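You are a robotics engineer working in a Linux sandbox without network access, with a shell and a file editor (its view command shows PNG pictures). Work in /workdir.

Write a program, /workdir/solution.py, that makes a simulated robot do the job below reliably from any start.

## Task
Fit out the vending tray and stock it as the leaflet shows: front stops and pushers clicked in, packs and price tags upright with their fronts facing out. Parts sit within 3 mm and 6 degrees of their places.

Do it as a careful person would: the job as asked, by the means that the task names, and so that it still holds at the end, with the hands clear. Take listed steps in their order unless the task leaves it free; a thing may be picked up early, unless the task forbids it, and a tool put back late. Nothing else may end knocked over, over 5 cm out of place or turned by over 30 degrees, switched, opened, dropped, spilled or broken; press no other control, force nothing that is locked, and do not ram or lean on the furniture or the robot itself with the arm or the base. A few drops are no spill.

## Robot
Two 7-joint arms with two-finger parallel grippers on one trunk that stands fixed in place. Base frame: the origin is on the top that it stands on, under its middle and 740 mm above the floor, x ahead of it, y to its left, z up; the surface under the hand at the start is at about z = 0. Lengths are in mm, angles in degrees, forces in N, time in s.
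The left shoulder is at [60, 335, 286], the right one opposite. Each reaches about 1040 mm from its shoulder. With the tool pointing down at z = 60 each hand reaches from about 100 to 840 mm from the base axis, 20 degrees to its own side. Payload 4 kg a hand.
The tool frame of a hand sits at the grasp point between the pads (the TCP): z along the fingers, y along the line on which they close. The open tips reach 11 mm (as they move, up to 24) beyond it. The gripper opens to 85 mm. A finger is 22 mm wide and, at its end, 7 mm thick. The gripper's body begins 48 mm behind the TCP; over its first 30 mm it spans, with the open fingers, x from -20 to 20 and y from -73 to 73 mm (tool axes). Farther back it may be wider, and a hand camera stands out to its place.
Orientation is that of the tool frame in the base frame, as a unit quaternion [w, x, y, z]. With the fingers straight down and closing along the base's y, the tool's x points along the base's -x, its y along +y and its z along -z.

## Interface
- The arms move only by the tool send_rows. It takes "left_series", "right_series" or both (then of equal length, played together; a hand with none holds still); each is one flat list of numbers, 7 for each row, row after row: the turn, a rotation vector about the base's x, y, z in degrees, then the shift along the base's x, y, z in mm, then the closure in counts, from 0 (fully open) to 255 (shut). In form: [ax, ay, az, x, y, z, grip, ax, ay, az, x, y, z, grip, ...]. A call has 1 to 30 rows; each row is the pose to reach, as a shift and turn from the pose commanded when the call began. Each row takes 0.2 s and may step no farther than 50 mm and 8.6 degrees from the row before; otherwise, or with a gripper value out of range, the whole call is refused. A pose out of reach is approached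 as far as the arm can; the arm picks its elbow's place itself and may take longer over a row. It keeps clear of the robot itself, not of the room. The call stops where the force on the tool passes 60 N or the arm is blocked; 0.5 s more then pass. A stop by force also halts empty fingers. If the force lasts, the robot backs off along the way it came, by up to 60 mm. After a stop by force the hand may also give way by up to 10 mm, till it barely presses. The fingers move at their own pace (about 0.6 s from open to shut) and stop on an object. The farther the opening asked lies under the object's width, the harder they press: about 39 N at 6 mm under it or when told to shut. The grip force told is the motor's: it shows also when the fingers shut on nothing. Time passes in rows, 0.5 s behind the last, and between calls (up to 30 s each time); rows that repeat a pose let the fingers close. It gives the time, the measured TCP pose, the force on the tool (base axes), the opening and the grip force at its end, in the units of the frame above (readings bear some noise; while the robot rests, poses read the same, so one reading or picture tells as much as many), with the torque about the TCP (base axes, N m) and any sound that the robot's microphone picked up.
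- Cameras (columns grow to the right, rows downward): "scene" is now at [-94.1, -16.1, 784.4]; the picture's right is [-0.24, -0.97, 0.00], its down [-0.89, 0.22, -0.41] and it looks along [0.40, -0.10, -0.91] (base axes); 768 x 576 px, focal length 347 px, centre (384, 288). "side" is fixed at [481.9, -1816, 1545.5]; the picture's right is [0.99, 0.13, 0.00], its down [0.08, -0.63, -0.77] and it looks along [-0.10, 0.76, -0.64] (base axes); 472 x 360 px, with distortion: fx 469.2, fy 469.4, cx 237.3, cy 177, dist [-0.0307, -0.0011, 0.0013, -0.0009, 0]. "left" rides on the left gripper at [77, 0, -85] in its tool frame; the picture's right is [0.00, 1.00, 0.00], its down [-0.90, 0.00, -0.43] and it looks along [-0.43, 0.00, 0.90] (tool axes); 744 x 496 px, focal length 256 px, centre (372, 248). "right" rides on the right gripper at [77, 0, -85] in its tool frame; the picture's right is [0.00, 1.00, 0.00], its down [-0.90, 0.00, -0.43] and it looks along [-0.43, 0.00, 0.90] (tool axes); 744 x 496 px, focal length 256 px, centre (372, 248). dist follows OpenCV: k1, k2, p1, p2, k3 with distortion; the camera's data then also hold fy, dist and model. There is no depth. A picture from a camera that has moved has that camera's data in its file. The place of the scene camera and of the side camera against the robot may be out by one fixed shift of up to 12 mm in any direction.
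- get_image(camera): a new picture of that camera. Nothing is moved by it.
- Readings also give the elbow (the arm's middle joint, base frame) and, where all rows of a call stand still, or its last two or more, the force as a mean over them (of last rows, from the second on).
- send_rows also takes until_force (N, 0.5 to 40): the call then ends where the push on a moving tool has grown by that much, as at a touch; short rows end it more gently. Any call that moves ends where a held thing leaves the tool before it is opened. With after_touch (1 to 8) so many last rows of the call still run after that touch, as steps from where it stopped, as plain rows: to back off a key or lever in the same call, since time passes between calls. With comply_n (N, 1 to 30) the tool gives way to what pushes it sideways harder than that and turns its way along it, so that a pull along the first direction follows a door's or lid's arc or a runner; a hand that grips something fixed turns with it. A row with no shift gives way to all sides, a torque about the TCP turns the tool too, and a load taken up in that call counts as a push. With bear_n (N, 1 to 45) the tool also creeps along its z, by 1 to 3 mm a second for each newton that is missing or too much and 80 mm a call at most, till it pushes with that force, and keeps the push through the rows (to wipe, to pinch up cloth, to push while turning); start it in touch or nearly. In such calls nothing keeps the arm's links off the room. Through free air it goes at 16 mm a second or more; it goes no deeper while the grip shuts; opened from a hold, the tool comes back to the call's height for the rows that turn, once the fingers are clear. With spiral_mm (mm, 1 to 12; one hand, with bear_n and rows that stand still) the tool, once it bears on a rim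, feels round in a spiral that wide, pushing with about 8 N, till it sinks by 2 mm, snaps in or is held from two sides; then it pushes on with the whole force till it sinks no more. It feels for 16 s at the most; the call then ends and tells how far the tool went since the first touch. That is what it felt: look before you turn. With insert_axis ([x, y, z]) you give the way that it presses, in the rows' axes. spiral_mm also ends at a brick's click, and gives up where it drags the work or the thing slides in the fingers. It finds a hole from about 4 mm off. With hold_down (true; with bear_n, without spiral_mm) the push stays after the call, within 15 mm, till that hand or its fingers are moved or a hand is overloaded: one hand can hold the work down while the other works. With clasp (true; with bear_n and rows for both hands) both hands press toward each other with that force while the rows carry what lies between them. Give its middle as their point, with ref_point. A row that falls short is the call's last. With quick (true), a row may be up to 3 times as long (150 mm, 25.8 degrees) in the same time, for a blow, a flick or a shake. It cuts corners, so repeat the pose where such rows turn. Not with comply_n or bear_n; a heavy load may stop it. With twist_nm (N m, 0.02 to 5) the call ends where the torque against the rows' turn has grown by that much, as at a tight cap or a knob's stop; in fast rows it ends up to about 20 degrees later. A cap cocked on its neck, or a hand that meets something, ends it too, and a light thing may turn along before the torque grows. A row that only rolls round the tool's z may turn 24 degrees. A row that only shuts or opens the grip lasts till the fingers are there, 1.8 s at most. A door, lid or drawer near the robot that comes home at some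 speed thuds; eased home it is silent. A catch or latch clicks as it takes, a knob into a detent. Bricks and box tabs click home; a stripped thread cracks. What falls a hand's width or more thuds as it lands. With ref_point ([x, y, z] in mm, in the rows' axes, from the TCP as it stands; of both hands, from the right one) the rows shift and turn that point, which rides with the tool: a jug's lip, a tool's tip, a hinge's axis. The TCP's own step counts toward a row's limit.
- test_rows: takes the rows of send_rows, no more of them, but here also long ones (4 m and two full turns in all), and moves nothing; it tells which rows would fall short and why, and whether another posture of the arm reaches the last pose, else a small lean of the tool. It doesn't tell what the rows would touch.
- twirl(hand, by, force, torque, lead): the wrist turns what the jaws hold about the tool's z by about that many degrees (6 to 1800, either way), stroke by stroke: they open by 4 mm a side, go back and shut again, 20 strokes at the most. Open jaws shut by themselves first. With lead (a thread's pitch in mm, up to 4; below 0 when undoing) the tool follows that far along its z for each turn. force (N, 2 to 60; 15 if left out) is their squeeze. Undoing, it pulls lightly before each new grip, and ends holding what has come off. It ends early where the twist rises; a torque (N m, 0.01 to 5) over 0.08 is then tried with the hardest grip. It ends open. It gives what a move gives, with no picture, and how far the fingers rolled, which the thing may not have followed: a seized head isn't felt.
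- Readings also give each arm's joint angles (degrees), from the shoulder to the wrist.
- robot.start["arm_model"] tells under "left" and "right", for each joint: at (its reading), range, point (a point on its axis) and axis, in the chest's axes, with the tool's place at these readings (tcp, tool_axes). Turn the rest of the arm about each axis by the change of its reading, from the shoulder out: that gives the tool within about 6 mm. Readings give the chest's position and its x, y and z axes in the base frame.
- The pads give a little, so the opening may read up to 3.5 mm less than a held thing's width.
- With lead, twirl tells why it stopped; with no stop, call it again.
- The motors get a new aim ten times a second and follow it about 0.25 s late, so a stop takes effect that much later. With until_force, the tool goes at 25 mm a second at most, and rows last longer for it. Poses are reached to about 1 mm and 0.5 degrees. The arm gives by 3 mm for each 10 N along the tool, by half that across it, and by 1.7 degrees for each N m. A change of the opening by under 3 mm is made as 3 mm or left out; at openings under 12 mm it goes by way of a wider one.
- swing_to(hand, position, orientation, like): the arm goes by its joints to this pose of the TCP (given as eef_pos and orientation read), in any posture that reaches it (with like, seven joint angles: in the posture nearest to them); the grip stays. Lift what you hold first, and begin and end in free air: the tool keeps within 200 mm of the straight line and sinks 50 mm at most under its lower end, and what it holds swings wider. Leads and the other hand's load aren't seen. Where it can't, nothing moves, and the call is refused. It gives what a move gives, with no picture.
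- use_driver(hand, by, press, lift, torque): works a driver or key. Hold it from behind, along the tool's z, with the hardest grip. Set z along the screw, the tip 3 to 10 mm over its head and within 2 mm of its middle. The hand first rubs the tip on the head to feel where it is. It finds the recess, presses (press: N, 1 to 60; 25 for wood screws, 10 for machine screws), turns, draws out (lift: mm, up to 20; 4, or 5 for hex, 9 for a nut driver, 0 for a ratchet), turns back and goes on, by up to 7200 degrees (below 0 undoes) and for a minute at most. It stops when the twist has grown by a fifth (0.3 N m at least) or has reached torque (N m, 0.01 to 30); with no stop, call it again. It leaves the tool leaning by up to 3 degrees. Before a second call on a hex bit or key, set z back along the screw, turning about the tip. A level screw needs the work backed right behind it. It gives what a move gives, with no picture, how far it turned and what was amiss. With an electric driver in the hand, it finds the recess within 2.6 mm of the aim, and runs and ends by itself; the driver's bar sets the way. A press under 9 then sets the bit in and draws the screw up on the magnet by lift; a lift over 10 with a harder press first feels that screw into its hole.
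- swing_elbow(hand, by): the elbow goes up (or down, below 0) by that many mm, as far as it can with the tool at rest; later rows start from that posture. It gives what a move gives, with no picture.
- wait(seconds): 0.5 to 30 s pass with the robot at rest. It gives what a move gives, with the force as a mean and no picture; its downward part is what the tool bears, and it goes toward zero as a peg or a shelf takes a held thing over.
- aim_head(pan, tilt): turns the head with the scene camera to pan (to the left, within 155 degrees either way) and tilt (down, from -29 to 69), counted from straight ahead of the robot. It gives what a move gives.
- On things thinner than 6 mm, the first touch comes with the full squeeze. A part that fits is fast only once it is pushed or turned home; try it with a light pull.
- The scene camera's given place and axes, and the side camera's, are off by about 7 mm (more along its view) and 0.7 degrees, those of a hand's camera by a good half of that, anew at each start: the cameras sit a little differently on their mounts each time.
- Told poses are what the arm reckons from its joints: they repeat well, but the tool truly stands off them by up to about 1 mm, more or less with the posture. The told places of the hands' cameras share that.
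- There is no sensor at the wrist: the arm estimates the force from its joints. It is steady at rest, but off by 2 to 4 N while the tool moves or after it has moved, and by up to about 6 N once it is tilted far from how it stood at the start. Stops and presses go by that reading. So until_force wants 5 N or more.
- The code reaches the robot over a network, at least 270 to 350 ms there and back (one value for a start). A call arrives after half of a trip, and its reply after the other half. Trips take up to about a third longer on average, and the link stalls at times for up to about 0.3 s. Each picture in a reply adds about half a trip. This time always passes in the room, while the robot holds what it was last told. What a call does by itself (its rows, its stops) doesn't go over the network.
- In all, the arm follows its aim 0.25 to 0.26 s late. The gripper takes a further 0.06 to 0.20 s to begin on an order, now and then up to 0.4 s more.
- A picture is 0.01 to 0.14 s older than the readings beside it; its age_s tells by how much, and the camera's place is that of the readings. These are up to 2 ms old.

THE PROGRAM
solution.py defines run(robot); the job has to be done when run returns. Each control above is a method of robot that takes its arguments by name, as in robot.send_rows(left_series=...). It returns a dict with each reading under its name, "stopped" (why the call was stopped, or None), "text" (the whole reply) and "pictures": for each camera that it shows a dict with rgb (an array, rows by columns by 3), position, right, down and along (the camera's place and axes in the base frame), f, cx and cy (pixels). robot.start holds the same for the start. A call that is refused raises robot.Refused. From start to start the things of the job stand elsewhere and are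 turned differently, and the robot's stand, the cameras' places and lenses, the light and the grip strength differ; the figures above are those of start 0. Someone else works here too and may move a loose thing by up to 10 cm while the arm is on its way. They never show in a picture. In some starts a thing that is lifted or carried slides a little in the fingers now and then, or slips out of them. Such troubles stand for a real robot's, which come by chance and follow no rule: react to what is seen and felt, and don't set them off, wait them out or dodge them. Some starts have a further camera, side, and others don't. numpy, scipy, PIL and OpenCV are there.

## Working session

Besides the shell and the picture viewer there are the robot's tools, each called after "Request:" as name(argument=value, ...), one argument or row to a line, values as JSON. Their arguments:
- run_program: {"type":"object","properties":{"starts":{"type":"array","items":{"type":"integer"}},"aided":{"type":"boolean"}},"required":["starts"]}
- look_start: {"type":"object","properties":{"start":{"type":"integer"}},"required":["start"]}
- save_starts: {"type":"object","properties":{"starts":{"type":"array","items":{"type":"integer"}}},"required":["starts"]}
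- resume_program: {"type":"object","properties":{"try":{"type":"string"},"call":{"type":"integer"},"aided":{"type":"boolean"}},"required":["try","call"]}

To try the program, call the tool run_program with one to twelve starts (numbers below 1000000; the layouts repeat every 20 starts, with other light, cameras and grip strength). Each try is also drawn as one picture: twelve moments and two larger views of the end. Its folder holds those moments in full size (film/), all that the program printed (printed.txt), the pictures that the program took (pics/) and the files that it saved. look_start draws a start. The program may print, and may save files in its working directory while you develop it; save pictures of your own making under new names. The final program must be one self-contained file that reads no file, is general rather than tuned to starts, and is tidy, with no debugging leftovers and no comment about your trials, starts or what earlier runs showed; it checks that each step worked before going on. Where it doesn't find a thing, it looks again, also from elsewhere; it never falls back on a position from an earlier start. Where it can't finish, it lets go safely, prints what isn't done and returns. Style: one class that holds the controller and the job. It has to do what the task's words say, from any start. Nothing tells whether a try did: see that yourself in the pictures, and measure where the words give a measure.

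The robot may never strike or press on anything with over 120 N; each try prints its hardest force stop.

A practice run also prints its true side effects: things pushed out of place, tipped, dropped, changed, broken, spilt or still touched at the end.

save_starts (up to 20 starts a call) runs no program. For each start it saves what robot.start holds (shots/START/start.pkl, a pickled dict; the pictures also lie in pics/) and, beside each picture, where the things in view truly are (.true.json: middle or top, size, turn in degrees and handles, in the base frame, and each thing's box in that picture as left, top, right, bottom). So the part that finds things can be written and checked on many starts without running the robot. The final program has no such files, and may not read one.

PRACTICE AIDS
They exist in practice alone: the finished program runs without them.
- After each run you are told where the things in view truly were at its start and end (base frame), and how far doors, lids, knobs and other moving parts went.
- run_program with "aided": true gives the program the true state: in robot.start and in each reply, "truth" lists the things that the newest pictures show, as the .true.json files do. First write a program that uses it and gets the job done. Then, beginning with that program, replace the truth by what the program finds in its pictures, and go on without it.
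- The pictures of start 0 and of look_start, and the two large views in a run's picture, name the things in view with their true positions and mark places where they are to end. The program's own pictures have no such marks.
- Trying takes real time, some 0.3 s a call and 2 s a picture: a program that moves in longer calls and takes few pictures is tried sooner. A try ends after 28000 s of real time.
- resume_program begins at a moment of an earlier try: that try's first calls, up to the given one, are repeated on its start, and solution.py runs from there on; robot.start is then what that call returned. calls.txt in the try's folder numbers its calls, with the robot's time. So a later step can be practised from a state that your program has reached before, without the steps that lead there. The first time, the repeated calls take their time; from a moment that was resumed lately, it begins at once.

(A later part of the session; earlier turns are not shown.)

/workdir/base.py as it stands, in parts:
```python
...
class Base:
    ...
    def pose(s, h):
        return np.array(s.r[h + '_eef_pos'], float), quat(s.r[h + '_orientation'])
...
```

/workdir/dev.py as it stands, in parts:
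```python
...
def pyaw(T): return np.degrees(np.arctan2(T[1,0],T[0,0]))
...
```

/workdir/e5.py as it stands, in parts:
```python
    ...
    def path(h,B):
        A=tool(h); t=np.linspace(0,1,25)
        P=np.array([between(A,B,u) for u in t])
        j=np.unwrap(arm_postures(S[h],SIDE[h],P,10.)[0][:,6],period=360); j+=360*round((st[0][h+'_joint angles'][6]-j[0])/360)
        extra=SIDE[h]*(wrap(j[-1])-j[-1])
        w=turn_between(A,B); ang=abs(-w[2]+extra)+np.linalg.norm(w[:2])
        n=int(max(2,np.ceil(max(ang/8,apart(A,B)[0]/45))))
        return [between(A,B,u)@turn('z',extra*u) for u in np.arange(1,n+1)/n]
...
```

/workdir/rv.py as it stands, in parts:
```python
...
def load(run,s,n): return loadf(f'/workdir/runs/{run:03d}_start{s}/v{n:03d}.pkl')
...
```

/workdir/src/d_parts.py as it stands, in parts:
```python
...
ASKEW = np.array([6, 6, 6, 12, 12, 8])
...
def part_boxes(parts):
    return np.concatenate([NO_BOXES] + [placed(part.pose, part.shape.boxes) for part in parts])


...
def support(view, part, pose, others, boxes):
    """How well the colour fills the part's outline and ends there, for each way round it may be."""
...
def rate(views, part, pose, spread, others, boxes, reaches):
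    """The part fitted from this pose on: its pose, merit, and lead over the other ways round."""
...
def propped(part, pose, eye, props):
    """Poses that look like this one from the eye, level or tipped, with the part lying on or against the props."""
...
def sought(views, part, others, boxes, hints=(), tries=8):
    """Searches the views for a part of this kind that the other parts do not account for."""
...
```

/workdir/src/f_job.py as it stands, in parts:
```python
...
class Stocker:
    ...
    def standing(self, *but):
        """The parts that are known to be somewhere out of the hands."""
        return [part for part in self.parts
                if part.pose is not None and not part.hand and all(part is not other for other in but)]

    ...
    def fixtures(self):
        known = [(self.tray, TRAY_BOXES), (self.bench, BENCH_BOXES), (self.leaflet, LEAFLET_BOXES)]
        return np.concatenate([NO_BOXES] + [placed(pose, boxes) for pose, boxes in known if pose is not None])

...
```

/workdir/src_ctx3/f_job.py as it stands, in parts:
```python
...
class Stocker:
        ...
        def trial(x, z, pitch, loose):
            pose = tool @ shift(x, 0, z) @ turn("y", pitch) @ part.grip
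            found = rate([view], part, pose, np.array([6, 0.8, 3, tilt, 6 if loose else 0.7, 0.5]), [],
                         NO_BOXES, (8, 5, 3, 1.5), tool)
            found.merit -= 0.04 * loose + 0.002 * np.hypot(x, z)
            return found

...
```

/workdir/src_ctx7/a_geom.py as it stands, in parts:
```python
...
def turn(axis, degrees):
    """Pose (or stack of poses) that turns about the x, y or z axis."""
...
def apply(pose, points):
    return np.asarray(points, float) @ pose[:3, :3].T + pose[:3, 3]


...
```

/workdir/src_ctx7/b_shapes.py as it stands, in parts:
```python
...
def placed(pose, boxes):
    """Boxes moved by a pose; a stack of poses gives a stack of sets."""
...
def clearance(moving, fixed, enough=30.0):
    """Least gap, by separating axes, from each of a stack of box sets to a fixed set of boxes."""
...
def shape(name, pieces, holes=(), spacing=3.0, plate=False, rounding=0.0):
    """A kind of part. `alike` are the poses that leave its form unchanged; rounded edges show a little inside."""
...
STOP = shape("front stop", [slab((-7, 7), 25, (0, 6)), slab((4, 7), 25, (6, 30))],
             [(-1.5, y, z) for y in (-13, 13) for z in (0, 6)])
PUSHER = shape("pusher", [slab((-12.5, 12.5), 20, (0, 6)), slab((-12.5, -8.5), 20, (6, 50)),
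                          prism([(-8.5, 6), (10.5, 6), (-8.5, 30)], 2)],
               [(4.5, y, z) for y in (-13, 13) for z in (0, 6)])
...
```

View /workdir/pics/a.png

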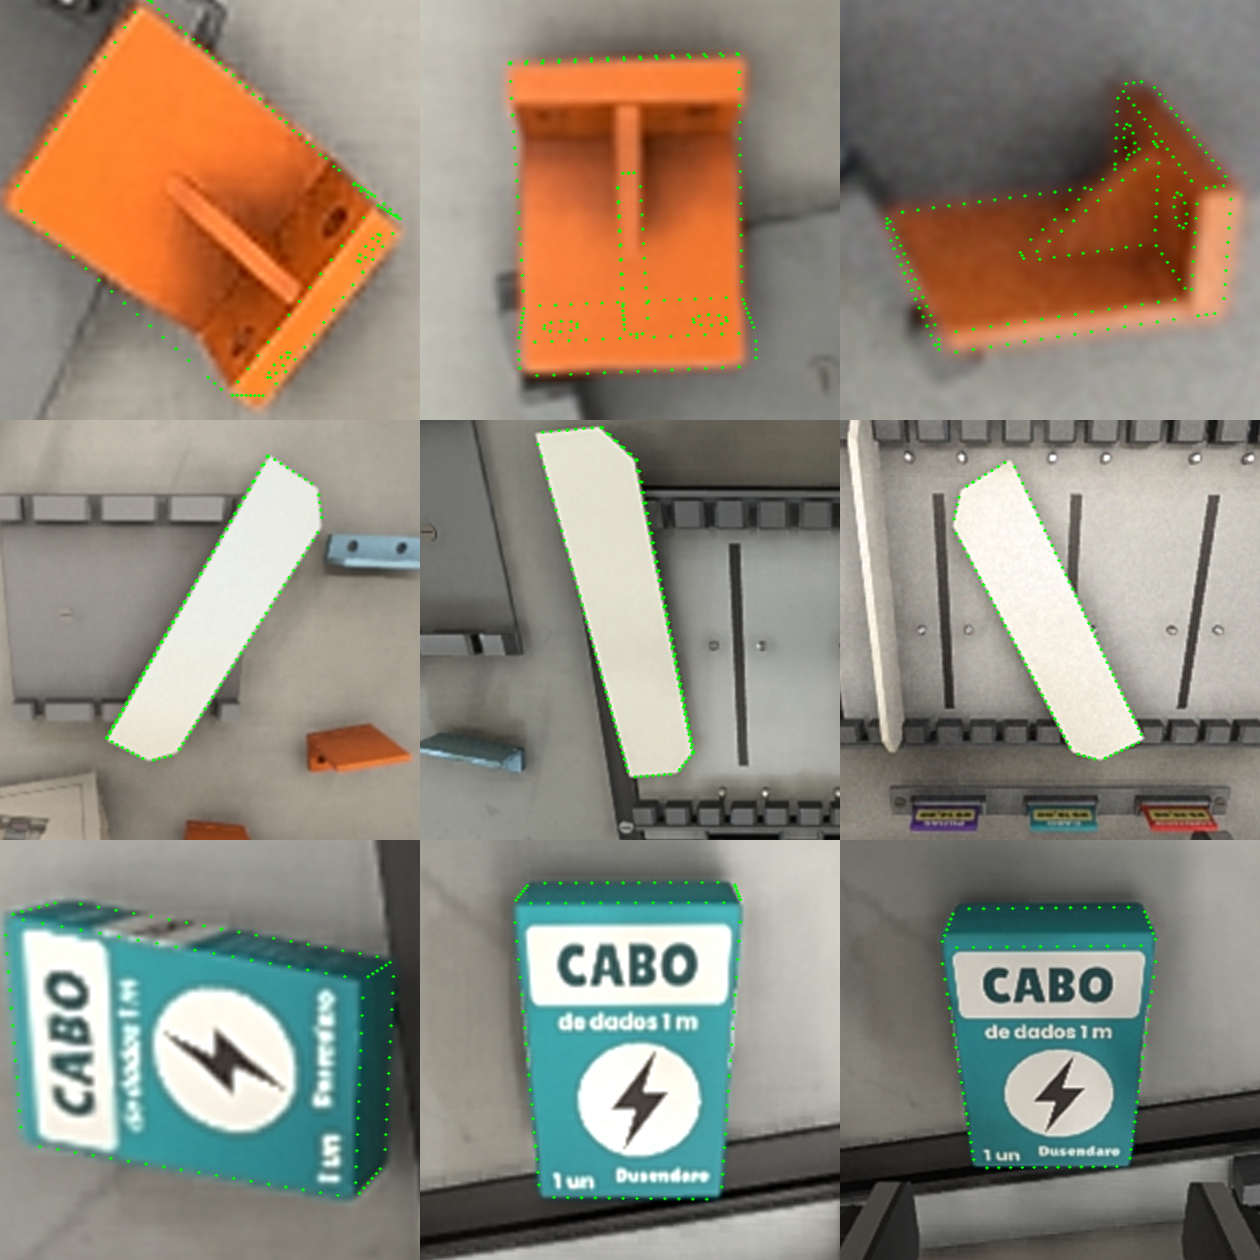

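```bash
cd /workdir; export OMP_NUM_THREADS=1; cat > /tmp/x.py <<'E'
import sys; sys.path.insert(0,'/workdir')
import dev
from rv import *
def fp(views, part, poses, trials, others, boxes):
    props = np.concatenate([boxes, part_boxes(others)])
    print('trials',[(round(t.merit,2),t.pose[2,:3].round(1),round(pyaw(t.pose@turn('y',-90)))) for t in trials])
    starts = [pose for trial in trials for pose in propped(part, trial.pose, views[0].camera[:3, 3], props)]
    sc=[support(views[0], part, pose, others, boxes).scores.max() for pose in starts]; t0=time.time()
    R=[]
    for rank,k in enumerate(np.argsort(sc)[::-1]):
        f=rate(views, part, starts[k], ASKEW, others, boxes, (7, 5, 3, 1.5)); R.append((f.merit,rank,sc[k],f.pose))
    print(len(starts),time.time()-t0)
    for m,r,s,P in sorted(R,key=lambda r:-r[0])[:6]: print('  %.2f rank %d sc %.2f'%(m,r,s),apply(P,part.shape.middle).round(1),P[2,:3].round(2),clearance(placed(P,part.shape.boxes),props).round(1))
    return []
dev.fit_propped=fp
for n in (44,50):
    J,v,T=load(16,49,n); c=[p for p in J.parts if p.shape is PUSHER and not p.place]; p=([p for p in c if p.pose is None] or c)[0]; p.fallen=True
    sought([v],p,J.standing(p),J.fixtures(),[] if p.pose is None else [p.pose])
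print([r[2,:3].round(2) for r in PUSHER.rests],[r[2,:3].round(2) for r in STOP.rests])
E
python3 /tmp/x.py | sed 's/np.float64//g; s/array//g'
```

```text
trials [((0.73), ([-0.9, -0. , -0.4]), 78), ((0.64), ([-0.9, -0. , -0.4]), 79), ((0.57), ([-0.9,  0.1, -0.4]), -99), ((0.64), ([-0.9,  0. , -0.4]), -99), ((0.67), ([ 1., -0.,  0.]), -93), ((0.64), ([1., 0., 0.]), 80), ((0.42), ([ 1., -0.,  0.]), -9), ((0.36), ([-0.9,  0. , -0.4]), 51)]
101 1.3316316604614258
  0.92 rank 31 sc 0.78 [367.  289.5  21.5] [ 0.86 -0.02  0.51] -1.6
  0.91 rank 38 sc 0.73 [367.  289.8  22.4] [ 0.82 -0.02  0.57] 0.2
  0.88 rank 22 sc 0.81 [366.9 289.3  21.8] [ 0.93 -0.02  0.37] -2.8
  0.87 rank 16 sc 0.83 [366.6 289.5  24.8] [ 0.95 -0.02  0.32] -1.0
  0.86 rank 19 sc 0.82 [366.5 289.4  25.7] [ 0.96 -0.03  0.29] -0.6
  0.85 rank 43 sc 0.70 [365.9 289.6  28.7] [ 0.96 -0.08  0.26] 1.1
trials [((0.66), ([1., 0., 0.]), 80), ((0.61), ([1., 0., 0.]), 80), ((0.53), ([-0.9, -0. , -0.4]), 79), ((0.61), ([-0.9, -0. , -0.4]), 80), ((0.56), ([ 1., -0., -0.]), -97), ((0.52), ([-0.9,  0. , -0.4]), -98), ((0.39), ([-0.9, -0. , -0.4]), -20), ((0.45), ([ 1.,  0., -0.]), -10)]
95 1.2618353366851807
  0.85 rank 8 sc 0.88 [368.4 290.4  23.8] [0.86 0.01 0.51] 1.4
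  0.76 rank 32 sc 0.71 [368.2 288.5  13.4] [-1.    0.05 -0.08] 1.7
  0.76 rank 7 sc 0.89 [369.9 294.3  29.3] [-0.98  0.08 -0.17] 4.5
  0.75 rank 55 sc 0.60 [368.7 293.3  24.1] [ 0.99 -0.05  0.16] -1.7
  0.74 rank 0 sc 0.94 [368.9 292.8  25.5] [ 1.   -0.02 -0.08] -1.9
  0.74 rank 1 sc 0.94 [368.9 292.9  25.8] [ 1.   -0.02 -0.09] -1.7
trials [((0.43), ([0., 0., 1.]), -88), ((0.38), ([0.1, 0. , 1. ]), -98), ((0.39), ([-0., -1., -0.]), 78), ((0.34), ([-0.,  0.,  1.]), -29), ((0.32), ([ 0., -0.,  1.]), -94)]
59 0.850701093673706
  0.84 rank 0 sc 0.79 [368.3 290.   22.4] [0.82 0.01 0.58] 0.8
  0.84 rank 5 sc 0.70 [368.2 290.1  22.1] [ 0.8 -0.   0.6] 0.8
  0.81 rank 8 sc 0.67 [368.4 292.   23.8] [ 0.56 -0.02  0.83] 5.4
  0.80 rank 3 sc 0.72 [368.4 291.7  23.6] [ 0.59 -0.02  0.81] 4.9
  0.59 rank 4 sc 0.71 [368.1 290.2  24.2] [ 0.48 -0.02  0.88] 4.3
  0.56 rank 6 sc 0.69 [368.  289.6  24.8] [ 0.41 -0.02  0.91] 3.0
trials [((0.52), ([-0., -0.,  1.]), 96), ((0.46), ([-0.1, -0. ,  1. ]), 81), ((0.4), ([ 0., -0.,  1.]), 79), ((0.36), ([-0.,  0.,  1.]), 32)]
11 0.14389371871948242
  0.52 rank 0 sc 0.73 [370.2 304.2  26.7] [0.28 0.05 0.96] 3.8
  0.48 rank 4 sc 0.48 [372.1 305.5  25.4] [-0.16  0.07  0.98] 7.5
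  0.44 rank 2 sc 0.56 [370.3 302.5  28.4] [0.51 0.02 0.86] 4.5
  0.43 rank 5 sc 0.45 [372.6 308.6  25. ] [-0.32  0.08  0.95] 7.3
  0.40 rank 1 sc 0.56 [374.9 304.2  24.7] [-0.01  0.04  1.  ] 5.0
  0.38 rank 6 sc 0.44 [372.  304.9  23.2] [-0.78  0.05  0.63] 3.8
trials [((0.53), ([-0., -0.,  1.]), -98), ((0.42), ([-0., -0.,  1.]), -96), ((0.32), ([ 1.,  0., -0.]), -10), ((0.39), ([ 1.,  0., -0.]), -10), ((0.43), ([ 1., -0., -0.]), 172)]
65 0.8730435371398926
  0.61 rank 20 sc 0.51 [363.8 271.9  38. ] [-0.01  0.08  1.  ] -2.6
  0.61 rank 29 sc 0.49 [363.8 271.6  37.5] [-0.01  0.08  1.  ] -2.6
  0.60 rank 12 sc 0.55 [366.  271.5  37.5] [-0.02 -0.09  1.  ] -3.2
  0.60 rank 1 sc 0.65 [363.8 273.3  40.8] [-0.02  0.08  1.  ] -2.3
  0.59 rank 11 sc 0.55 [363.9 269.8  32.7] [-0.03  0.09  1.  ] -2.4
  0.59 rank 13 sc 0.54 [363.8 269.3  32.7] [-0.01  0.09  1.  ] -2.6
[([0., 0., 1.]), ([1., 0., 0.]), ([0., 1., 0.]), ([ 0., -1.,  0.]), ([-0.9 ,  0.  , -0.43])] [([0., 0., 1.]), ([0., 1., 0.]), ([ 0., -1.,  0.]), ([-1.,  0.,  0.]), ([ 0.91,  0.  , -0.42])]
```

```bash
cd /workdir && ls && wc -l src/* && cat build.sh && cat foot.py
```

```text
__pycache__
ba.py
base.py
build.sh
cal.pkl
cf.py
dev.py
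e1.py
e2.py
e3.py
e4.py
e5.py
ed.py
foot.py
found
gs.py
js.py
lg.sh
lst.py
mk.sh
mont.py
mv.py
nw.py
o1.py
o2.py
o3.py
o4.py
o5.py
pics
ps.py
r5.py
runs
rv.py
shots
solution.py
src
src_ctx3
src_ctx5
src_ctx6
src_ctx7
start0
sv.py
t1.py
t10.py
t11.py
t12.py
t13.py
t2.py
t3.py
t4.py
t5.py
t6.py
t7.py
t8.py
t9.py
te.py
v1.py
x003l.npy
x004r.npy
   136 src/a_geom.py
   257 src/b_shapes.py
   205 src/c_vision.py
   403 src/d_parts.py
   229 src/e_plan.py
   775 src/f_job.py
  2005 total
#!/bin/bash
# build.sh            -> final file ; build.sh dev [ONLY-expr] [resume.pkl]
cd /workdir; cat src/[a-f]_*.py > solution.py
if [ "$1" = dev ]; then cat foot.py >> solution.py; echo "ONLY = ${2:-None}" >> solution.py
  if [ -n "$3" ]; then python3 -c "print('RESUME =',open('$3','rb').read())" >> solution.py; else echo "RESUME = None" >> solution.py; fi; fi
python3 -m py_compile solution.py


# ==== development logging (not part of the final program)
import pickle as _pk, time as _tm, traceback as _tb
np.set_printoptions(precision=1, suppress=True, linewidth=200)
_LOG = open("log.txt", "w"); _N = [0]; _J = [None]
def _L(*a): print(f"{_J[0].state['clock']:6.1f}", *a, file=_LOG, flush=True)
def _d(a, b): return f"{(a - b)[:3, 3]}{turn_between(b, a)}"
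def _snap(self):
    return dict(state={k: v for k, v in self.state.items() if k not in ("pictures", "arm_model")}, gaps=dict(self.gaps), mounts=self.mounts, tray=self.tray, bench=self.bench, leaflet=self.leaflet, shunned=list(self.shunned),
                parts=[{**vars(p), "shape": p.shape.name, "place": None if not p.place else [q is p.place for q in self.places].index(True)} for p in self.parts])
def _wrap(name, after=None, before=None):
    f = getattr(Stocker, name)
    def g(self, *a, **k):
        _J[0] = self
        c = before(self, *a, **k) if before else None
        try: r = f(self, *a, **k)
        except Exception as e:
            if not getattr(e, "told", 0): e.told = 1; _L("!!", name, e)
            raise
        if after: after(self, r, c, *a, **k)
        return r
    setattr(Stocker, name, g)
def _look(self, view, c, cam):
    _N[0] += 1; view.n = _N[0]
    _pk.dump(dict(_snap(self), cam=cam, pic={**_PIC[0], "rgb": cv2.imencode(".png", _PIC[0]["rgb"])[1]}, truth=_PIC[1]), open(f"v{_N[0]:03d}.pkl", "wb"))
    p = self.held(cam) if cam in SIDE else None
    _L("look", _N[0], cam, "call", _PIC[2], np.round(self.state.get(cam + "_joint angles", [])).astype(int), *(("HELD", _true(p, self.tool(cam) @ p.grip)) if p else ()))
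def _send(self, r, c, hand, poses, **k):
    s = self.state; t = [l[:200] for l in s["text"].split("\n") if not l.startswith(("left_", "right_", "chest", "head", "clock", "left joints", "right joints", "stopped in"))]
    _L("  ", hand[0], len(poses), k.get("until_force", ""), "STOP " + s["stopped"][10:75] if s["stopped"] else "", np.array(s[hand + "_eef_pos"]), "e", _d(self.tool(hand), poses[-1]), "F", np.array(s[hand + "_wrist_force"]), "g", s[hand + "_finger_gap"], s[hand + "_finger_force"], *t)
def _true(part, pose=None):
    pose = part.pose if pose is None else pose
    c = apply(pose, part.shape.middle)
    m = [t for t in _PIC[1] or [] if np.allclose(sorted(t["size"]), sorted(part.shape.size), atol=1.1) and np.linalg.norm(c - t["centre"]) < 25]
    m.sort(key=lambda t: np.linalg.norm(c - t["centre"]))
    return f"true-est {m[0]['centre'] - c} yaw {wrap(m[0]['yaw'] + 90 - np.degrees(np.arctan2(pose[1, 0], pose[0, 0]))):.0f} tilt {m[0]['tilt']}" if m else ""
def _note(self, r, c, part, f):
    _L("    note", part.colour, part.shape.name, apply(part.pose, part.shape.middle), f"t{np.degrees(np.arccos(np.clip(part.pose[2, 2], -1, 1))):.0f} m{f.merit:.2f} sh{f.share:.2f} L{f.lead:.0f}", _true(part))
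_PIC = [None, None, 0, ""]
_wrap("look", _look); _wrap("send", _send); _wrap("note", _note)
_wrap("track_tray", lambda s, r, c, v: _L("  tray", _d(s.tray, c), "same" if c is s.tray else ""), lambda s, v: s.tray)
_wrap("plan", lambda s, r, c, *a: _L("  plan", r.hand, f"{r.cost:.1f}", "handed" if r.handed else "", r.tool[:3, 3], f"lean {lean_of(r.tool):.0f} open {r.opening:.0f} cpu {_tm.process_time() - c:.1f}"), lambda *a: _tm.process_time())
_wrap("survey", lambda s, r, c: _L("survey", s.tray[:2, 3], f"{heading(s.tray, DIVIDER):.2f} {heading(s.bench, DIVIDER):.2f}", s.bench[:2, 3], s.leaflet[:2, 3], {k: (m[:3, 3], turn_between(np.eye(4), m)) for k, m in s.mounts.items()}, "missing", [p.shape.name for p in s.missing()]))
_sf = seat_fit
def seat_fit(views, part, seat, *a):
    f = _sf(views, part, seat, *a)
    _L("  FIT", part.colour, part.shape.name, f"m{f.merit:.2f} sh{f.share:.2f} L{f.lead:.0f}", apply(f.pose - seat, part.shape.middle), f"{difference(part.shape, f.pose, seat)[1]:.1f}", _true(part, seat)); return f
_wrap("stir", lambda s, r, c, h, g: _L("  STIR", r, c[0], "->", (s.tool(h) - g)[:3, 3], f"{s.state['clock'] - c[1]:.0f}s"), lambda s, h, g: ((s.tool(h) - g)[:3, 3], s.state["clock"]))
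_wrap("lower", lambda s, r, c, h, g, p: _L("  LOW", (s.tool(h) - g)[:3, 3]))
_wrap("seat", lambda s, r, c, p, pl, se: _L("OK", pl.name))
def _fill(s):
    _L("== fill", [p.name for p in s.open_places()[:1]], "call", _PIC[2]); _pk.dump(_snap(s), open(f"c{_PIC[2]:04d}.pkl", "wb"))
_wrap("fill", None, _fill)
for _n in ("hand_over", "free_hands", "search", "put_down", "press", "move_aside", "unwind", "inspect", "withdraw", "view_of"): _wrap(_n, None, lambda s, *a, _n=_n: _L("-", _n))
_wrap("reaches", lambda s, r, c, h, p: _L("  test", h[0], len(p), p[-1][:3, 3], _PIC[3][:150]) if not r or _N[0] < 1 else None)
_wrap("pick"); _wrap("bring")
class _Proxy:
    def __init__(s, r): s._r = r; s.start = r.start; s.Refused = r.Refused
    def __getattr__(s, n):
        def g(**k):
            _PIC[2] += 1; r = getattr(s._r, n)(**k)
            if n == "get_image": _PIC[:2] = r["pictures"][k["camera"]], r.get("truth")
            if n == "test_rows": _PIC[3] = r["text"]
            return r
        return g
def restore(job, c):
    S = {x.name: x for x in (DIVIDER, STOP, PUSHER, TAG, SMALL_PACK, LARGE_PACK)}
    for k in ("gaps", "mounts", "tray", "bench", "leaflet", "shunned"): setattr(job, k, c[k])
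    for p, q in zip(job.parts, c["parts"]):
        vars(p).update(q, shape=S[q["shape"]], place=None if q["place"] is None else job.places[q["place"]])
        if p.place: p.place.part = p
def run(robot):
    job = Stocker(_Proxy(robot)); _J[0] = job
    if RESUME:
        restore(job, _pk.loads(RESUME)); job.survey = lambda: None
    if ONLY: job.open_places = lambda: [job.places[k] for k in ONLY if not job.places[k].part]; job.inspect = lambda: None
    try: job.work()
    except Exception: print(_tb.format_exc()[-300:]); _L(_tb.format_exc())
    print("cpu", round(_tm.process_time()), "clock", job.state["clock"])
```

```bash
cd /workdir && cat src/a_geom.py src/b_shapes.py
```

```text
"""Fits out the vending tray and stocks it as the leaflet shows.

Lengths are in mm and angles in degrees; a pose is a 4 x 4 matrix. A part's frame has its origin in
the middle of its underside, x along the lanes (its front faces -x) and z up. The tray's frame lies
on the table under the middle of the three stripes.
"""
import contextlib
import itertools
from types import SimpleNamespace as Record

import cv2
import numpy as np
from scipy.ndimage import percentile_filter
from scipy.optimize import least_squares
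from scipy.spatial import ConvexHull
from scipy.spatial.transform import Rotation

SIDE = {"left": 1, "right": -1}
OTHER = {"left": "right", "right": "left"}
X, Y, Z = np.eye(3)


# ---------------------------------------------------------------- poses

def turn(axis, degrees):
    """Pose (or stack of poses) that turns about the x, y or z axis."""
    angle = np.radians(np.asarray(degrees, float))
    i, j = {"x": (1, 2), "y": (2, 0), "z": (0, 1)}[axis]
    pose = np.tile(np.eye(4), angle.shape + (1, 1))
    pose[..., i, i] = pose[..., j, j] = np.cos(angle)
    pose[..., j, i] = np.sin(angle)
    pose[..., i, j] = -np.sin(angle)
    return pose


def shift(x=0.0, y=0.0, z=0.0):
    pose = np.eye(4)
    pose[:3, 3] = x, y, z
    return pose


def small_move(move):
    """Pose from a shift and a rotation vector."""
    pose = shift(*move[:3])
    pose[:3, :3] = cv2.Rodrigues(np.radians(np.asarray(move[3:6], float)))[0]
    return pose


def inverse(pose):
    return np.linalg.inv(pose)


def apply(pose, points):
    return np.asarray(points, float) @ pose[:3, :3].T + pose[:3, 3]


def unit(vectors):
    return vectors / (np.linalg.norm(vectors, axis=-1, keepdims=True) + 1e-12)


def wrap(degrees):
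    return (degrees + 180.0) % 360.0 - 180.0


def turn_between(a, b):
    """Rotation vector, about the base's axes, that takes pose a to pose b."""
    return Rotation.from_matrix(b[:3, :3] @ a[:3, :3].T).as_rotvec(degrees=True)


def apart(a, b):
    """Distance and angle between two poses."""
    return np.linalg.norm(a[:3, 3] - b[:3, 3]), np.linalg.norm(turn_between(a, b))


def akin(poses, pose, distance, angle):
    """Which of the poses lie within this distance, seen from above, and this angle of a pose."""
    return ((np.linalg.norm((poses - pose)[:, :2, 3], axis=1) < distance)
            & (np.sum(poses[:, :3, :3] * pose[:3, :3], (1, 2)) > 1 + 2 * np.cos(np.radians(angle))))


def between(a, b, share):
    pose = small_move(np.r_[0, 0, 0, share * turn_between(a, b)]) @ a
    pose[:3, 3] = a[:3, 3] + share * (b[:3, 3] - a[:3, 3])
    return pose


def raised(pose, height):
    return shift(z=height) @ pose


def pointing_down(x, y, z, yaw=0.0):
    """Tool pose with the fingers straight down; at yaw 0 the hand camera looks forward."""
    return shift(x, y, z) @ turn("z", yaw) @ turn("y", 180)


# ---------------------------------------------------------------- arm

UPPER_ARM, FOREARM, HAND_LENGTH, STRETCH = 421.0, 314.5, 309.5, 724.0
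SWIVELS = np.array([10.0, -5.0, 25.0, -20.0, 40.0, 55.0])


def euler_zyz(pose):
    return (np.degrees(np.arctan2(pose[..., 1, 2], pose[..., 0, 2])),
            np.degrees(np.arccos(np.clip(pose[..., 2, 2], -1, 1))),
            np.degrees(np.arctan2(pose[..., 2, 1], -pose[..., 2, 0])))


def arm_postures(shoulder, side, tool, swivel):
    """Joint angles, elbow and wrist for tool poses; swivel leans the elbow outward from upright."""
    wrist = tool[..., :3, 3] - HAND_LENGTH * tool[..., :3, 2]
    line = wrist - shoulder
    span = np.linalg.norm(line, axis=-1)
    at_shoulder, at_wrist = (
        np.degrees(np.arccos(np.clip((a * a + span ** 2 - b * b) / (2 * a * span), -1, 1)))
        for a, b in ((UPPER_ARM, FOREARM), (FOREARM, UPPER_ARM)))
    plane = (turn("z", np.degrees(np.arctan2(line[..., 1], line[..., 0])))
             @ turn("y", -np.degrees(np.arcsin(line[..., 2] / span))) @ turn("x", -side * swivel))
    upper = plane @ turn("y", 90 - at_shoulder)
    j1, j2, j3 = euler_zyz(upper)
    back = np.where(np.abs(j3) > 90, 180.0, 0.0)
    j1, j2, j3 = wrap(j1 + back), np.where(back > 0, -j2, j2), wrap(j3 + back)
    j5, j6, j7 = euler_zyz(np.swapaxes(plane @ turn("y", 90 + at_wrist), -1, -2) @ tool)
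    joints = np.stack(np.broadcast_arrays(
        -side * j1, j2, side * j3, at_shoulder + at_wrist, side * j5, j6, side * wrap(j7 + 180)), -1)
    elbow = shoulder + UPPER_ARM * upper[..., :3, 2]
    return joints, elbow, np.broadcast_to(wrist, elbow.shape)


def strain(joints, swivel):
    """How awkward postures are; infinite where a joint is at or near its end."""
    room = np.stack([170 - np.abs(joints[..., 0]), 115 - np.abs(joints[..., 1]),
                     2 * (141 - joints[..., 3]), joints[..., 3] - 20, 160 - np.abs(joints[..., 4]),
                     2 * (111 - joints[..., 5]), 2 * (joints[..., 5] - 12),
                     168 - np.abs(joints[..., 6])], -1)
    cost = ((swivel - 10) / 45) ** 2 + np.sum(np.clip(1 - room / 25, 0, 1) ** 2, -1)
    return np.where(room.min(-1) > 0, cost, np.inf)


# ---------------------------------------------------------------- shapes

CORNERS = np.array(list(itertools.product((-1.0, 1.0), repeat=3)))
CIRCLE = turn("z", np.arange(0, 360, 36))[:, :3, 0]
NO_BOXES = np.zeros((0, 4, 4))


def block(x, y, z, pose=np.eye(4)):
    """A box from three (low, high) spans, as its middle pose with the half sizes in the last row."""
    spans = np.array([x, y, z], float)
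    box = pose @ shift(*spans.mean(1))
    box[3, :3] = np.abs(spans[:, 1] - spans[:, 0]) / 2
    return box


def placed(pose, boxes):
    """Boxes moved by a pose; a stack of poses gives a stack of sets."""
    pose = np.asarray(pose)[..., None, :, :]
    moved = np.broadcast_to(boxes, np.broadcast_shapes(pose.shape, boxes.shape)).copy()
    moved[..., :3, :] = pose[..., :3, :3] @ boxes[..., :3, :]
    moved[..., :3, 3] += pose[..., :3, 3]
    return moved


def grown(boxes, margin):
    boxes = boxes.copy()
    boxes[..., 3, :3] += margin
    return boxes


def corners(boxes):
    local = CORNERS * boxes[..., None, 3, :3]
    return local @ np.swapaxes(boxes[..., :3, :3], -1, -2) + boxes[..., None, :3, 3]


def box_distance(points, boxes):
    """Distance of each point to each box; negative inside."""
    local = np.einsum("...mi,mij->...mj", points[..., None, :] - boxes[:, :3, 3], boxes[:, :3, :3])
    out = np.abs(local) - boxes[:, 3, :3]
    return np.linalg.norm(np.maximum(out, 0), axis=-1) + np.minimum(out.max(-1), 0)


def clearance(moving, fixed, enough=30.0):
    """Least gap, by separating axes, from each of a stack of box sets to a fixed set of boxes."""
    sets = moving.reshape(-1, *moving.shape[-3:])
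    gaps = np.full(len(sets), enough)
    rough = box_distance(sets[..., :3, 3], fixed) - np.linalg.norm(sets[..., 3, :3], axis=-1)[..., None]
    which, i, j = np.nonzero(rough < enough)
    if len(which):
        a, b = sets[which, i], fixed[j]
        axes_a, axes_b = np.swapaxes(a[:, :3, :3], 1, 2), np.swapaxes(b[:, :3, :3], 1, 2)
        across = np.cross(axes_a[:, :, None], axes_b[:, None]).reshape(-1, 9, 3)
        axes = np.concatenate([axes_a, axes_b, unit(across)], 1)
        gap = (np.abs(axes @ (a[:, :3, 3:] - b[:, :3, 3:]))
               - np.abs(axes @ a[:, :3, :3]) @ a[:, 3, :3, None]
               - np.abs(axes @ b[:, :3, :3]) @ b[:, 3, :3, None])[..., 0]
        gap[np.linalg.norm(axes, axis=-1) < 0.5] = -np.inf
        np.minimum.at(gaps, which, gap.max(1))
    return gaps.reshape(moving.shape[:-3])


def box_hits(origin, rays, boxes):
    """Distance along each ray to the first box that it meets."""
    middles = boxes[:, :3, 3] - origin
    miss = np.sum(middles ** 2, 1) - np.maximum(rays @ middles.T, 0) ** 2
    depth = np.full(len(rays), np.inf)
    for box in boxes[np.any(miss < np.sum(boxes[:, 3, :3] ** 2, 1), 0)]:
        start, way = (origin - box[:3, 3]) @ box[:3, :3], box[:3, :3].T @ rays.T + 1e-12
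        a, b = (-box[3, :3] - start)[:, None] / way, (box[3, :3] - start)[:, None] / way
        near, far = np.minimum(a, b).max(0), np.maximum(a, b).min(0)
        depth = np.where((near < far) & (near > 0), np.minimum(near, depth), depth)
    return depth


def solid(points):
    """Convex piece: its planes, and its faces as rings of corners."""
    points = np.asarray(points, float)
    planes = np.unique(ConvexHull(points).equations.round(6) + 0.0, axis=0)
    faces = []
    for plane in planes:
        face = points[np.abs(points @ plane[:3] + plane[3]) < 1e-3]
        spokes = face - face.mean(0)
        faces.append(face[np.argsort(np.arctan2(np.cross(spokes[0], spokes) @ plane[:3],
                                                spokes @ spokes[0]))])
    return Record(points=points, planes=planes, faces=faces)


def prism(outline, half_width):
    return solid([(x, y, z) for x, z in outline for y in (-half_width, half_width)])


def slab(x, half_width, z):
    return prism([(x[0], z[0]), (x[1], z[0]), (x[1], z[1]), (x[0], z[1])], half_width)


def inside(pieces, points):
    return np.any([np.all(points @ p.planes[:, :3].T + p.planes[:, 3] < 0, -1) for p in pieces], 0)


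def piece_hits(origin, rays, pieces):
    """Distance along each ray to the first piece that it meets, and the normal of the face met."""
    depth, normal = np.full(len(rays), np.inf), np.zeros((len(rays), 3))
    for piece in pieces:
        slope = piece.planes[:, :3] @ rays.T + 1e-12
        reach = -(piece.planes[:, :3] @ origin + piece.planes[:, 3])[:, None] / slope
        entries = np.where(slope < 0, reach, -np.inf)
        near = entries.max(0)
        first = (near < np.where(slope > 0, reach, np.inf).min(0)) & (near < depth) & (near > 0)
        depth[first], normal[first] = near[first], piece.planes[entries[:, first].argmax(0), :3]
    return depth, normal


def edge_samples(pieces, spacing):
    """Points along the real edges of a union of convex pieces, with their directions."""
    found = {}
    ring = np.radians(np.arange(11.0, 360.0, 22.5))[:, None]
    for face in (face for piece in pieces for face in piece.faces):
        for a, b in zip(face, np.roll(face, 1, 0)):
            count = max(3, int(np.linalg.norm(b - a) / spacing))
            along = unit(b - a)
            u = unit(np.cross(along, Z if abs(along[2]) < 0.9 else X))
            around = 0.2 * (np.cos(ring) * u + np.sin(ring) * np.cross(along, u))
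            for point in a + (b - a) * ((np.arange(count) + 1.0) / (count + 1))[:, None]:
                if inside(pieces, point + around).sum() not in (8, 16):
                    found[tuple(point.round(1))] = np.r_[point, along]
    return np.array(list(found.values()))


def resting_poses(pieces):
    """The poses in which a shape rests on a level top, upright first."""
    points = np.vstack([piece.points for piece in pieces])
    centre = np.average([piece.points.mean(0) for piece in pieces], 0,
                        [ConvexHull(piece.points).volume for piece in pieces])
    hull, poses = solid(points[ConvexHull(points).vertices]), []
    for plane in sorted(hull.planes, key=lambda plane: plane[2]):
        height = -(centre @ plane[:3] + plane[3])
        if np.all(hull.planes[:, :3] @ (centre + height * plane[:3]) + hull.planes[:, 3] < 1e-3):
            pose = np.eye(4)
            pose[:3, :3] = Rotation.align_vectors([-Z], [plane[:3]])[0].as_matrix()
            spread = apply(pose, points)
            low, high = spread.min(0), spread.max(0)
            poses.append(shift(*-(low + high)[:2] / 2, -low[2]) @ pose)
    return poses


def shape(name, pieces, holes=(), spacing=3.0, plate=False, rounding=0.0):
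    """A kind of part. `alike` are the poses that leave its form unchanged; rounded edges show a little inside."""
    points = np.vstack([piece.points for piece in pieces])
    low, high = points.min(0), points.max(0)
    middle = (low + high) / 2
    shown = [solid(middle + (piece.points - middle) * (1 - 2 * rounding / (high - low))) for piece in pieces]
    edges = [edge_samples(shown, spacing)]
    for hole in holes:
        edges.append(np.c_[hole + 3 * CIRCLE, np.cross(Z, CIRCLE)])
    flips = [shift(*middle) @ flip @ shift(*-middle)
             for flip in (np.eye(4), turn("z", 180), turn("x", 180), turn("y", 180))]
    alike = [flip for flip in flips if np.linalg.norm(
        apply(flip, points)[:, None] - points, axis=-1).min(1).max() < 1e-3]
    rests = []
    for pose in resting_poses(pieces):
        tall = apply(pose, points)[:, 2].max()
        known = any(np.allclose((pose @ flip)[2, :3], rest[2, :3], atol=1e-3)
                    for flip in alike for rest in rests)
        if not known and not (plate and rests and tall > 10):
            rests.append(pose)
    boxes = np.array([block(*np.c_[p.points.min(0), p.points.max(0)]) for p in pieces])
    return Record(name=name, pieces=shown, points=points, size=high - low, middle=middle,
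                  edges=np.vstack(edges), holes=np.array(holes), alike=alike, rests=rests, boxes=boxes)


DIVIDER = shape("divider", [prism([(-81.5, 0), (81.5, 0), (81.5, 28), (69.5, 40), (-69.5, 40),
                                   (-81.5, 28)], 2)], spacing=4.0, plate=True)
STOP = shape("front stop", [slab((-7, 7), 25, (0, 6)), slab((4, 7), 25, (6, 30))],
             [(-1.5, y, z) for y in (-13, 13) for z in (0, 6)])
PUSHER = shape("pusher", [slab((-12.5, 12.5), 20, (0, 6)), slab((-12.5, -8.5), 20, (6, 50)),
                          prism([(-8.5, 6), (10.5, 6), (-8.5, 30)], 2)],
               [(4.5, y, z) for y in (-13, 13) for z in (0, 6)])
TAG = shape("price tag", [slab((-2, 2), 21, (0, 32))], plate=True)
SMALL_PACK = shape("small pack", [slab((-12.5, 12.5), 25, (0, 74))], spacing=4.0, rounding=0.45)
LARGE_PACK = shape("large pack", [slab((-25, 25), 34, (0, 105))], spacing=5.0, rounding=0.45)
PACKS = SMALL_PACK, LARGE_PACK


def tip_reach(gap):
    """How far the finger tips reach beyond the TCP at this opening."""
    return np.interp(gap, (12, 25, 40, 50, 60, 70, 85), (24.1, 23.7, 22.6, 21.1, 19.1, 16.4, 11.0))


def limb(a, b, half):
    """Box between two points."""
    pose = shift(*a)
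    pose[:3, :3] = Rotation.align_vectors([np.subtract(b, a)], [Z])[0].as_matrix()
    return block((-half, half), (-half, half), (0, np.linalg.norm(np.subtract(b, a))), pose)


def link(a, b, half_x, half_thick):
    """Box between two (y, z) points of the tool frame."""
    along = np.subtract(b, a)
    pose = shift(0, *a) @ turn("x", np.degrees(np.arctan2(along[1], along[0])))
    return block((-half_x, half_x), (-4, np.hypot(*along) + 4), (-half_thick, half_thick), pose)


def gripper_boxes(gap):
    """The hand in the tool frame: the two pads first, the camera and the wrist last."""
    y, z = gap / 2, tip_reach(gap)
    knuckle = np.interp(gap, (0, 50, 85), (56, 61, 62)), np.interp(gap, (0, 50, 85), (-64, -75, -87))
    finger = np.array([block((-11, 11), (y, y + 7), (z - 38, z)),
                       block((-8, 8), (y + 7, y + 11), (z - 38, z - 6)),
                       block((-14, 14), (y + 1, y + 17), (z - 50, z - 30)),
                       block((-14, 14), (y + 10, y + 31), (z - 57, z - 42)),
                       link((y + 8, z - 45), (13, -77), 20, 6),
                       link((y + 26, z - 51), knuckle, 14, 6)])
    fingers = np.stack([finger, placed(turn("z", 180), finger)], 1).reshape(-1, 4, 4)
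    return np.concatenate([fingers, [
        block((-20, 20), (-25, 25), (-80, -62)), block((-20, 20), (-66, 66), (-95, -72)),
        block((-38, 38), (-40, 40), (-145, -80)), block((38, 100), (-22, 22), (-125, -80)),
        block((-46, 85), (-47, 47), (-200, -142)), block((-48, 48), (-48, 48), (-360, -200))]])


# ---------------------------------------------------------------- the tray and what is fixed round it

PLATE = 12.0
LANES = {"purple": 70.0, "red": 0.0, "teal": -70.0}
TRAY_BOXES = np.array([
    block((-113, 84), (-154, 154), (0, 4)), block((-107, 79), (-138, 138), (0, PLATE)),
    block((-94, -80.3), (-138, 138), (0, 26)), block((64, 78), (-138, 138), (0, 26))]
    + [block((-105.4, -95.4), (y - 24, y + 24), (0, 26)) for y in LANES.values()]
    + [block((x - 2.5, x + 2.5), (y + side - 2.5, y + side + 2.5), (0, 20))
       for x in (-73.2, 10.2) for y in LANES.values() for side in (-13, 13)])
RACK, HOLDER = shift(63.6, 260), shift(128.6)
WALL = block((465, 565), (-1000, 1000), (0, 1000))
BENCH_BOXES = np.array(
    [WALL, block((-58, 58), (-67, 67), (0, 4), RACK), block((-10.5, 10.5), (-114, 114), (0, 4), HOLDER)]
    + [block((x - 5, x + 5), (-67, 67), (0, 17), RACK) for x in (-53, 53)]
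    + [block((-5.5, 5.5), (y - 24, y + 24), (0, 14), HOLDER) for y in (-75, 0, 75)])
LEAFLET_BOXES = np.array([block((-6, 8), (-215, 215), (0, 302), turn("y", 30)),
                          block((-8, 6), (-215, 215), (0, 302), shift(297) @ turn("y", -30))])

SHOULDERS = {hand: np.array([60.0, 335.0 * side, 286.0]) for hand, side in SIDE.items()}
TABLE = block((-400, 900), (-900, 900), (-200, 0))
BODY_BOXES = np.array(
    [block((-48, 48), (-48, 48), (0, 90)), block((-50, 72), (-28, 28), (70, 170)),
     limb((0, 0, 150), (-140, 0, 800), 25)]
    + [block((-46, 46), (-46, 46), (0, 330), shift(*shoulder[:2])) for shoulder in SHOULDERS.values()])

# What is printed on fronts, backs and sides: kind, middle from the top, half width and half height.
PACK_FRONTS = {
    "purple": [("text", 0.87, 0.9, 0.08), ("oval", 0.38, 0.6, 0.2), ("oval", 0.70, 0.93, 0.125)],
    "teal": [("text", 0.32, 0.7, 0.04), ("text", 0.88, 0.9, 0.05), ("panel", 0.145, 0.9, 0.115),
             ("oval", 0.585, 0.62, 0.21)],
    "red": [("text", 0.89, 0.9, 0.06), ("oval", 0.39, 0.61, 0.2), ("panel", 0.705, 0.92, 0.105)]}
PACK_BACK = [("text", 0.13, 0.6, 0.05), ("text", 0.59, 0.7, 0.04), ("panel", 0.37, 0.8, 0.16),
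             ("panel", 0.78, 0.6, 0.12)]
PACK_SIDES = [("panel", 0.375, 2, 0.125)]
TAG_FRONT = [("text", 0.12, 0.9, 0.12), ("panel", 0.42, 0.88, 0.2)]
```

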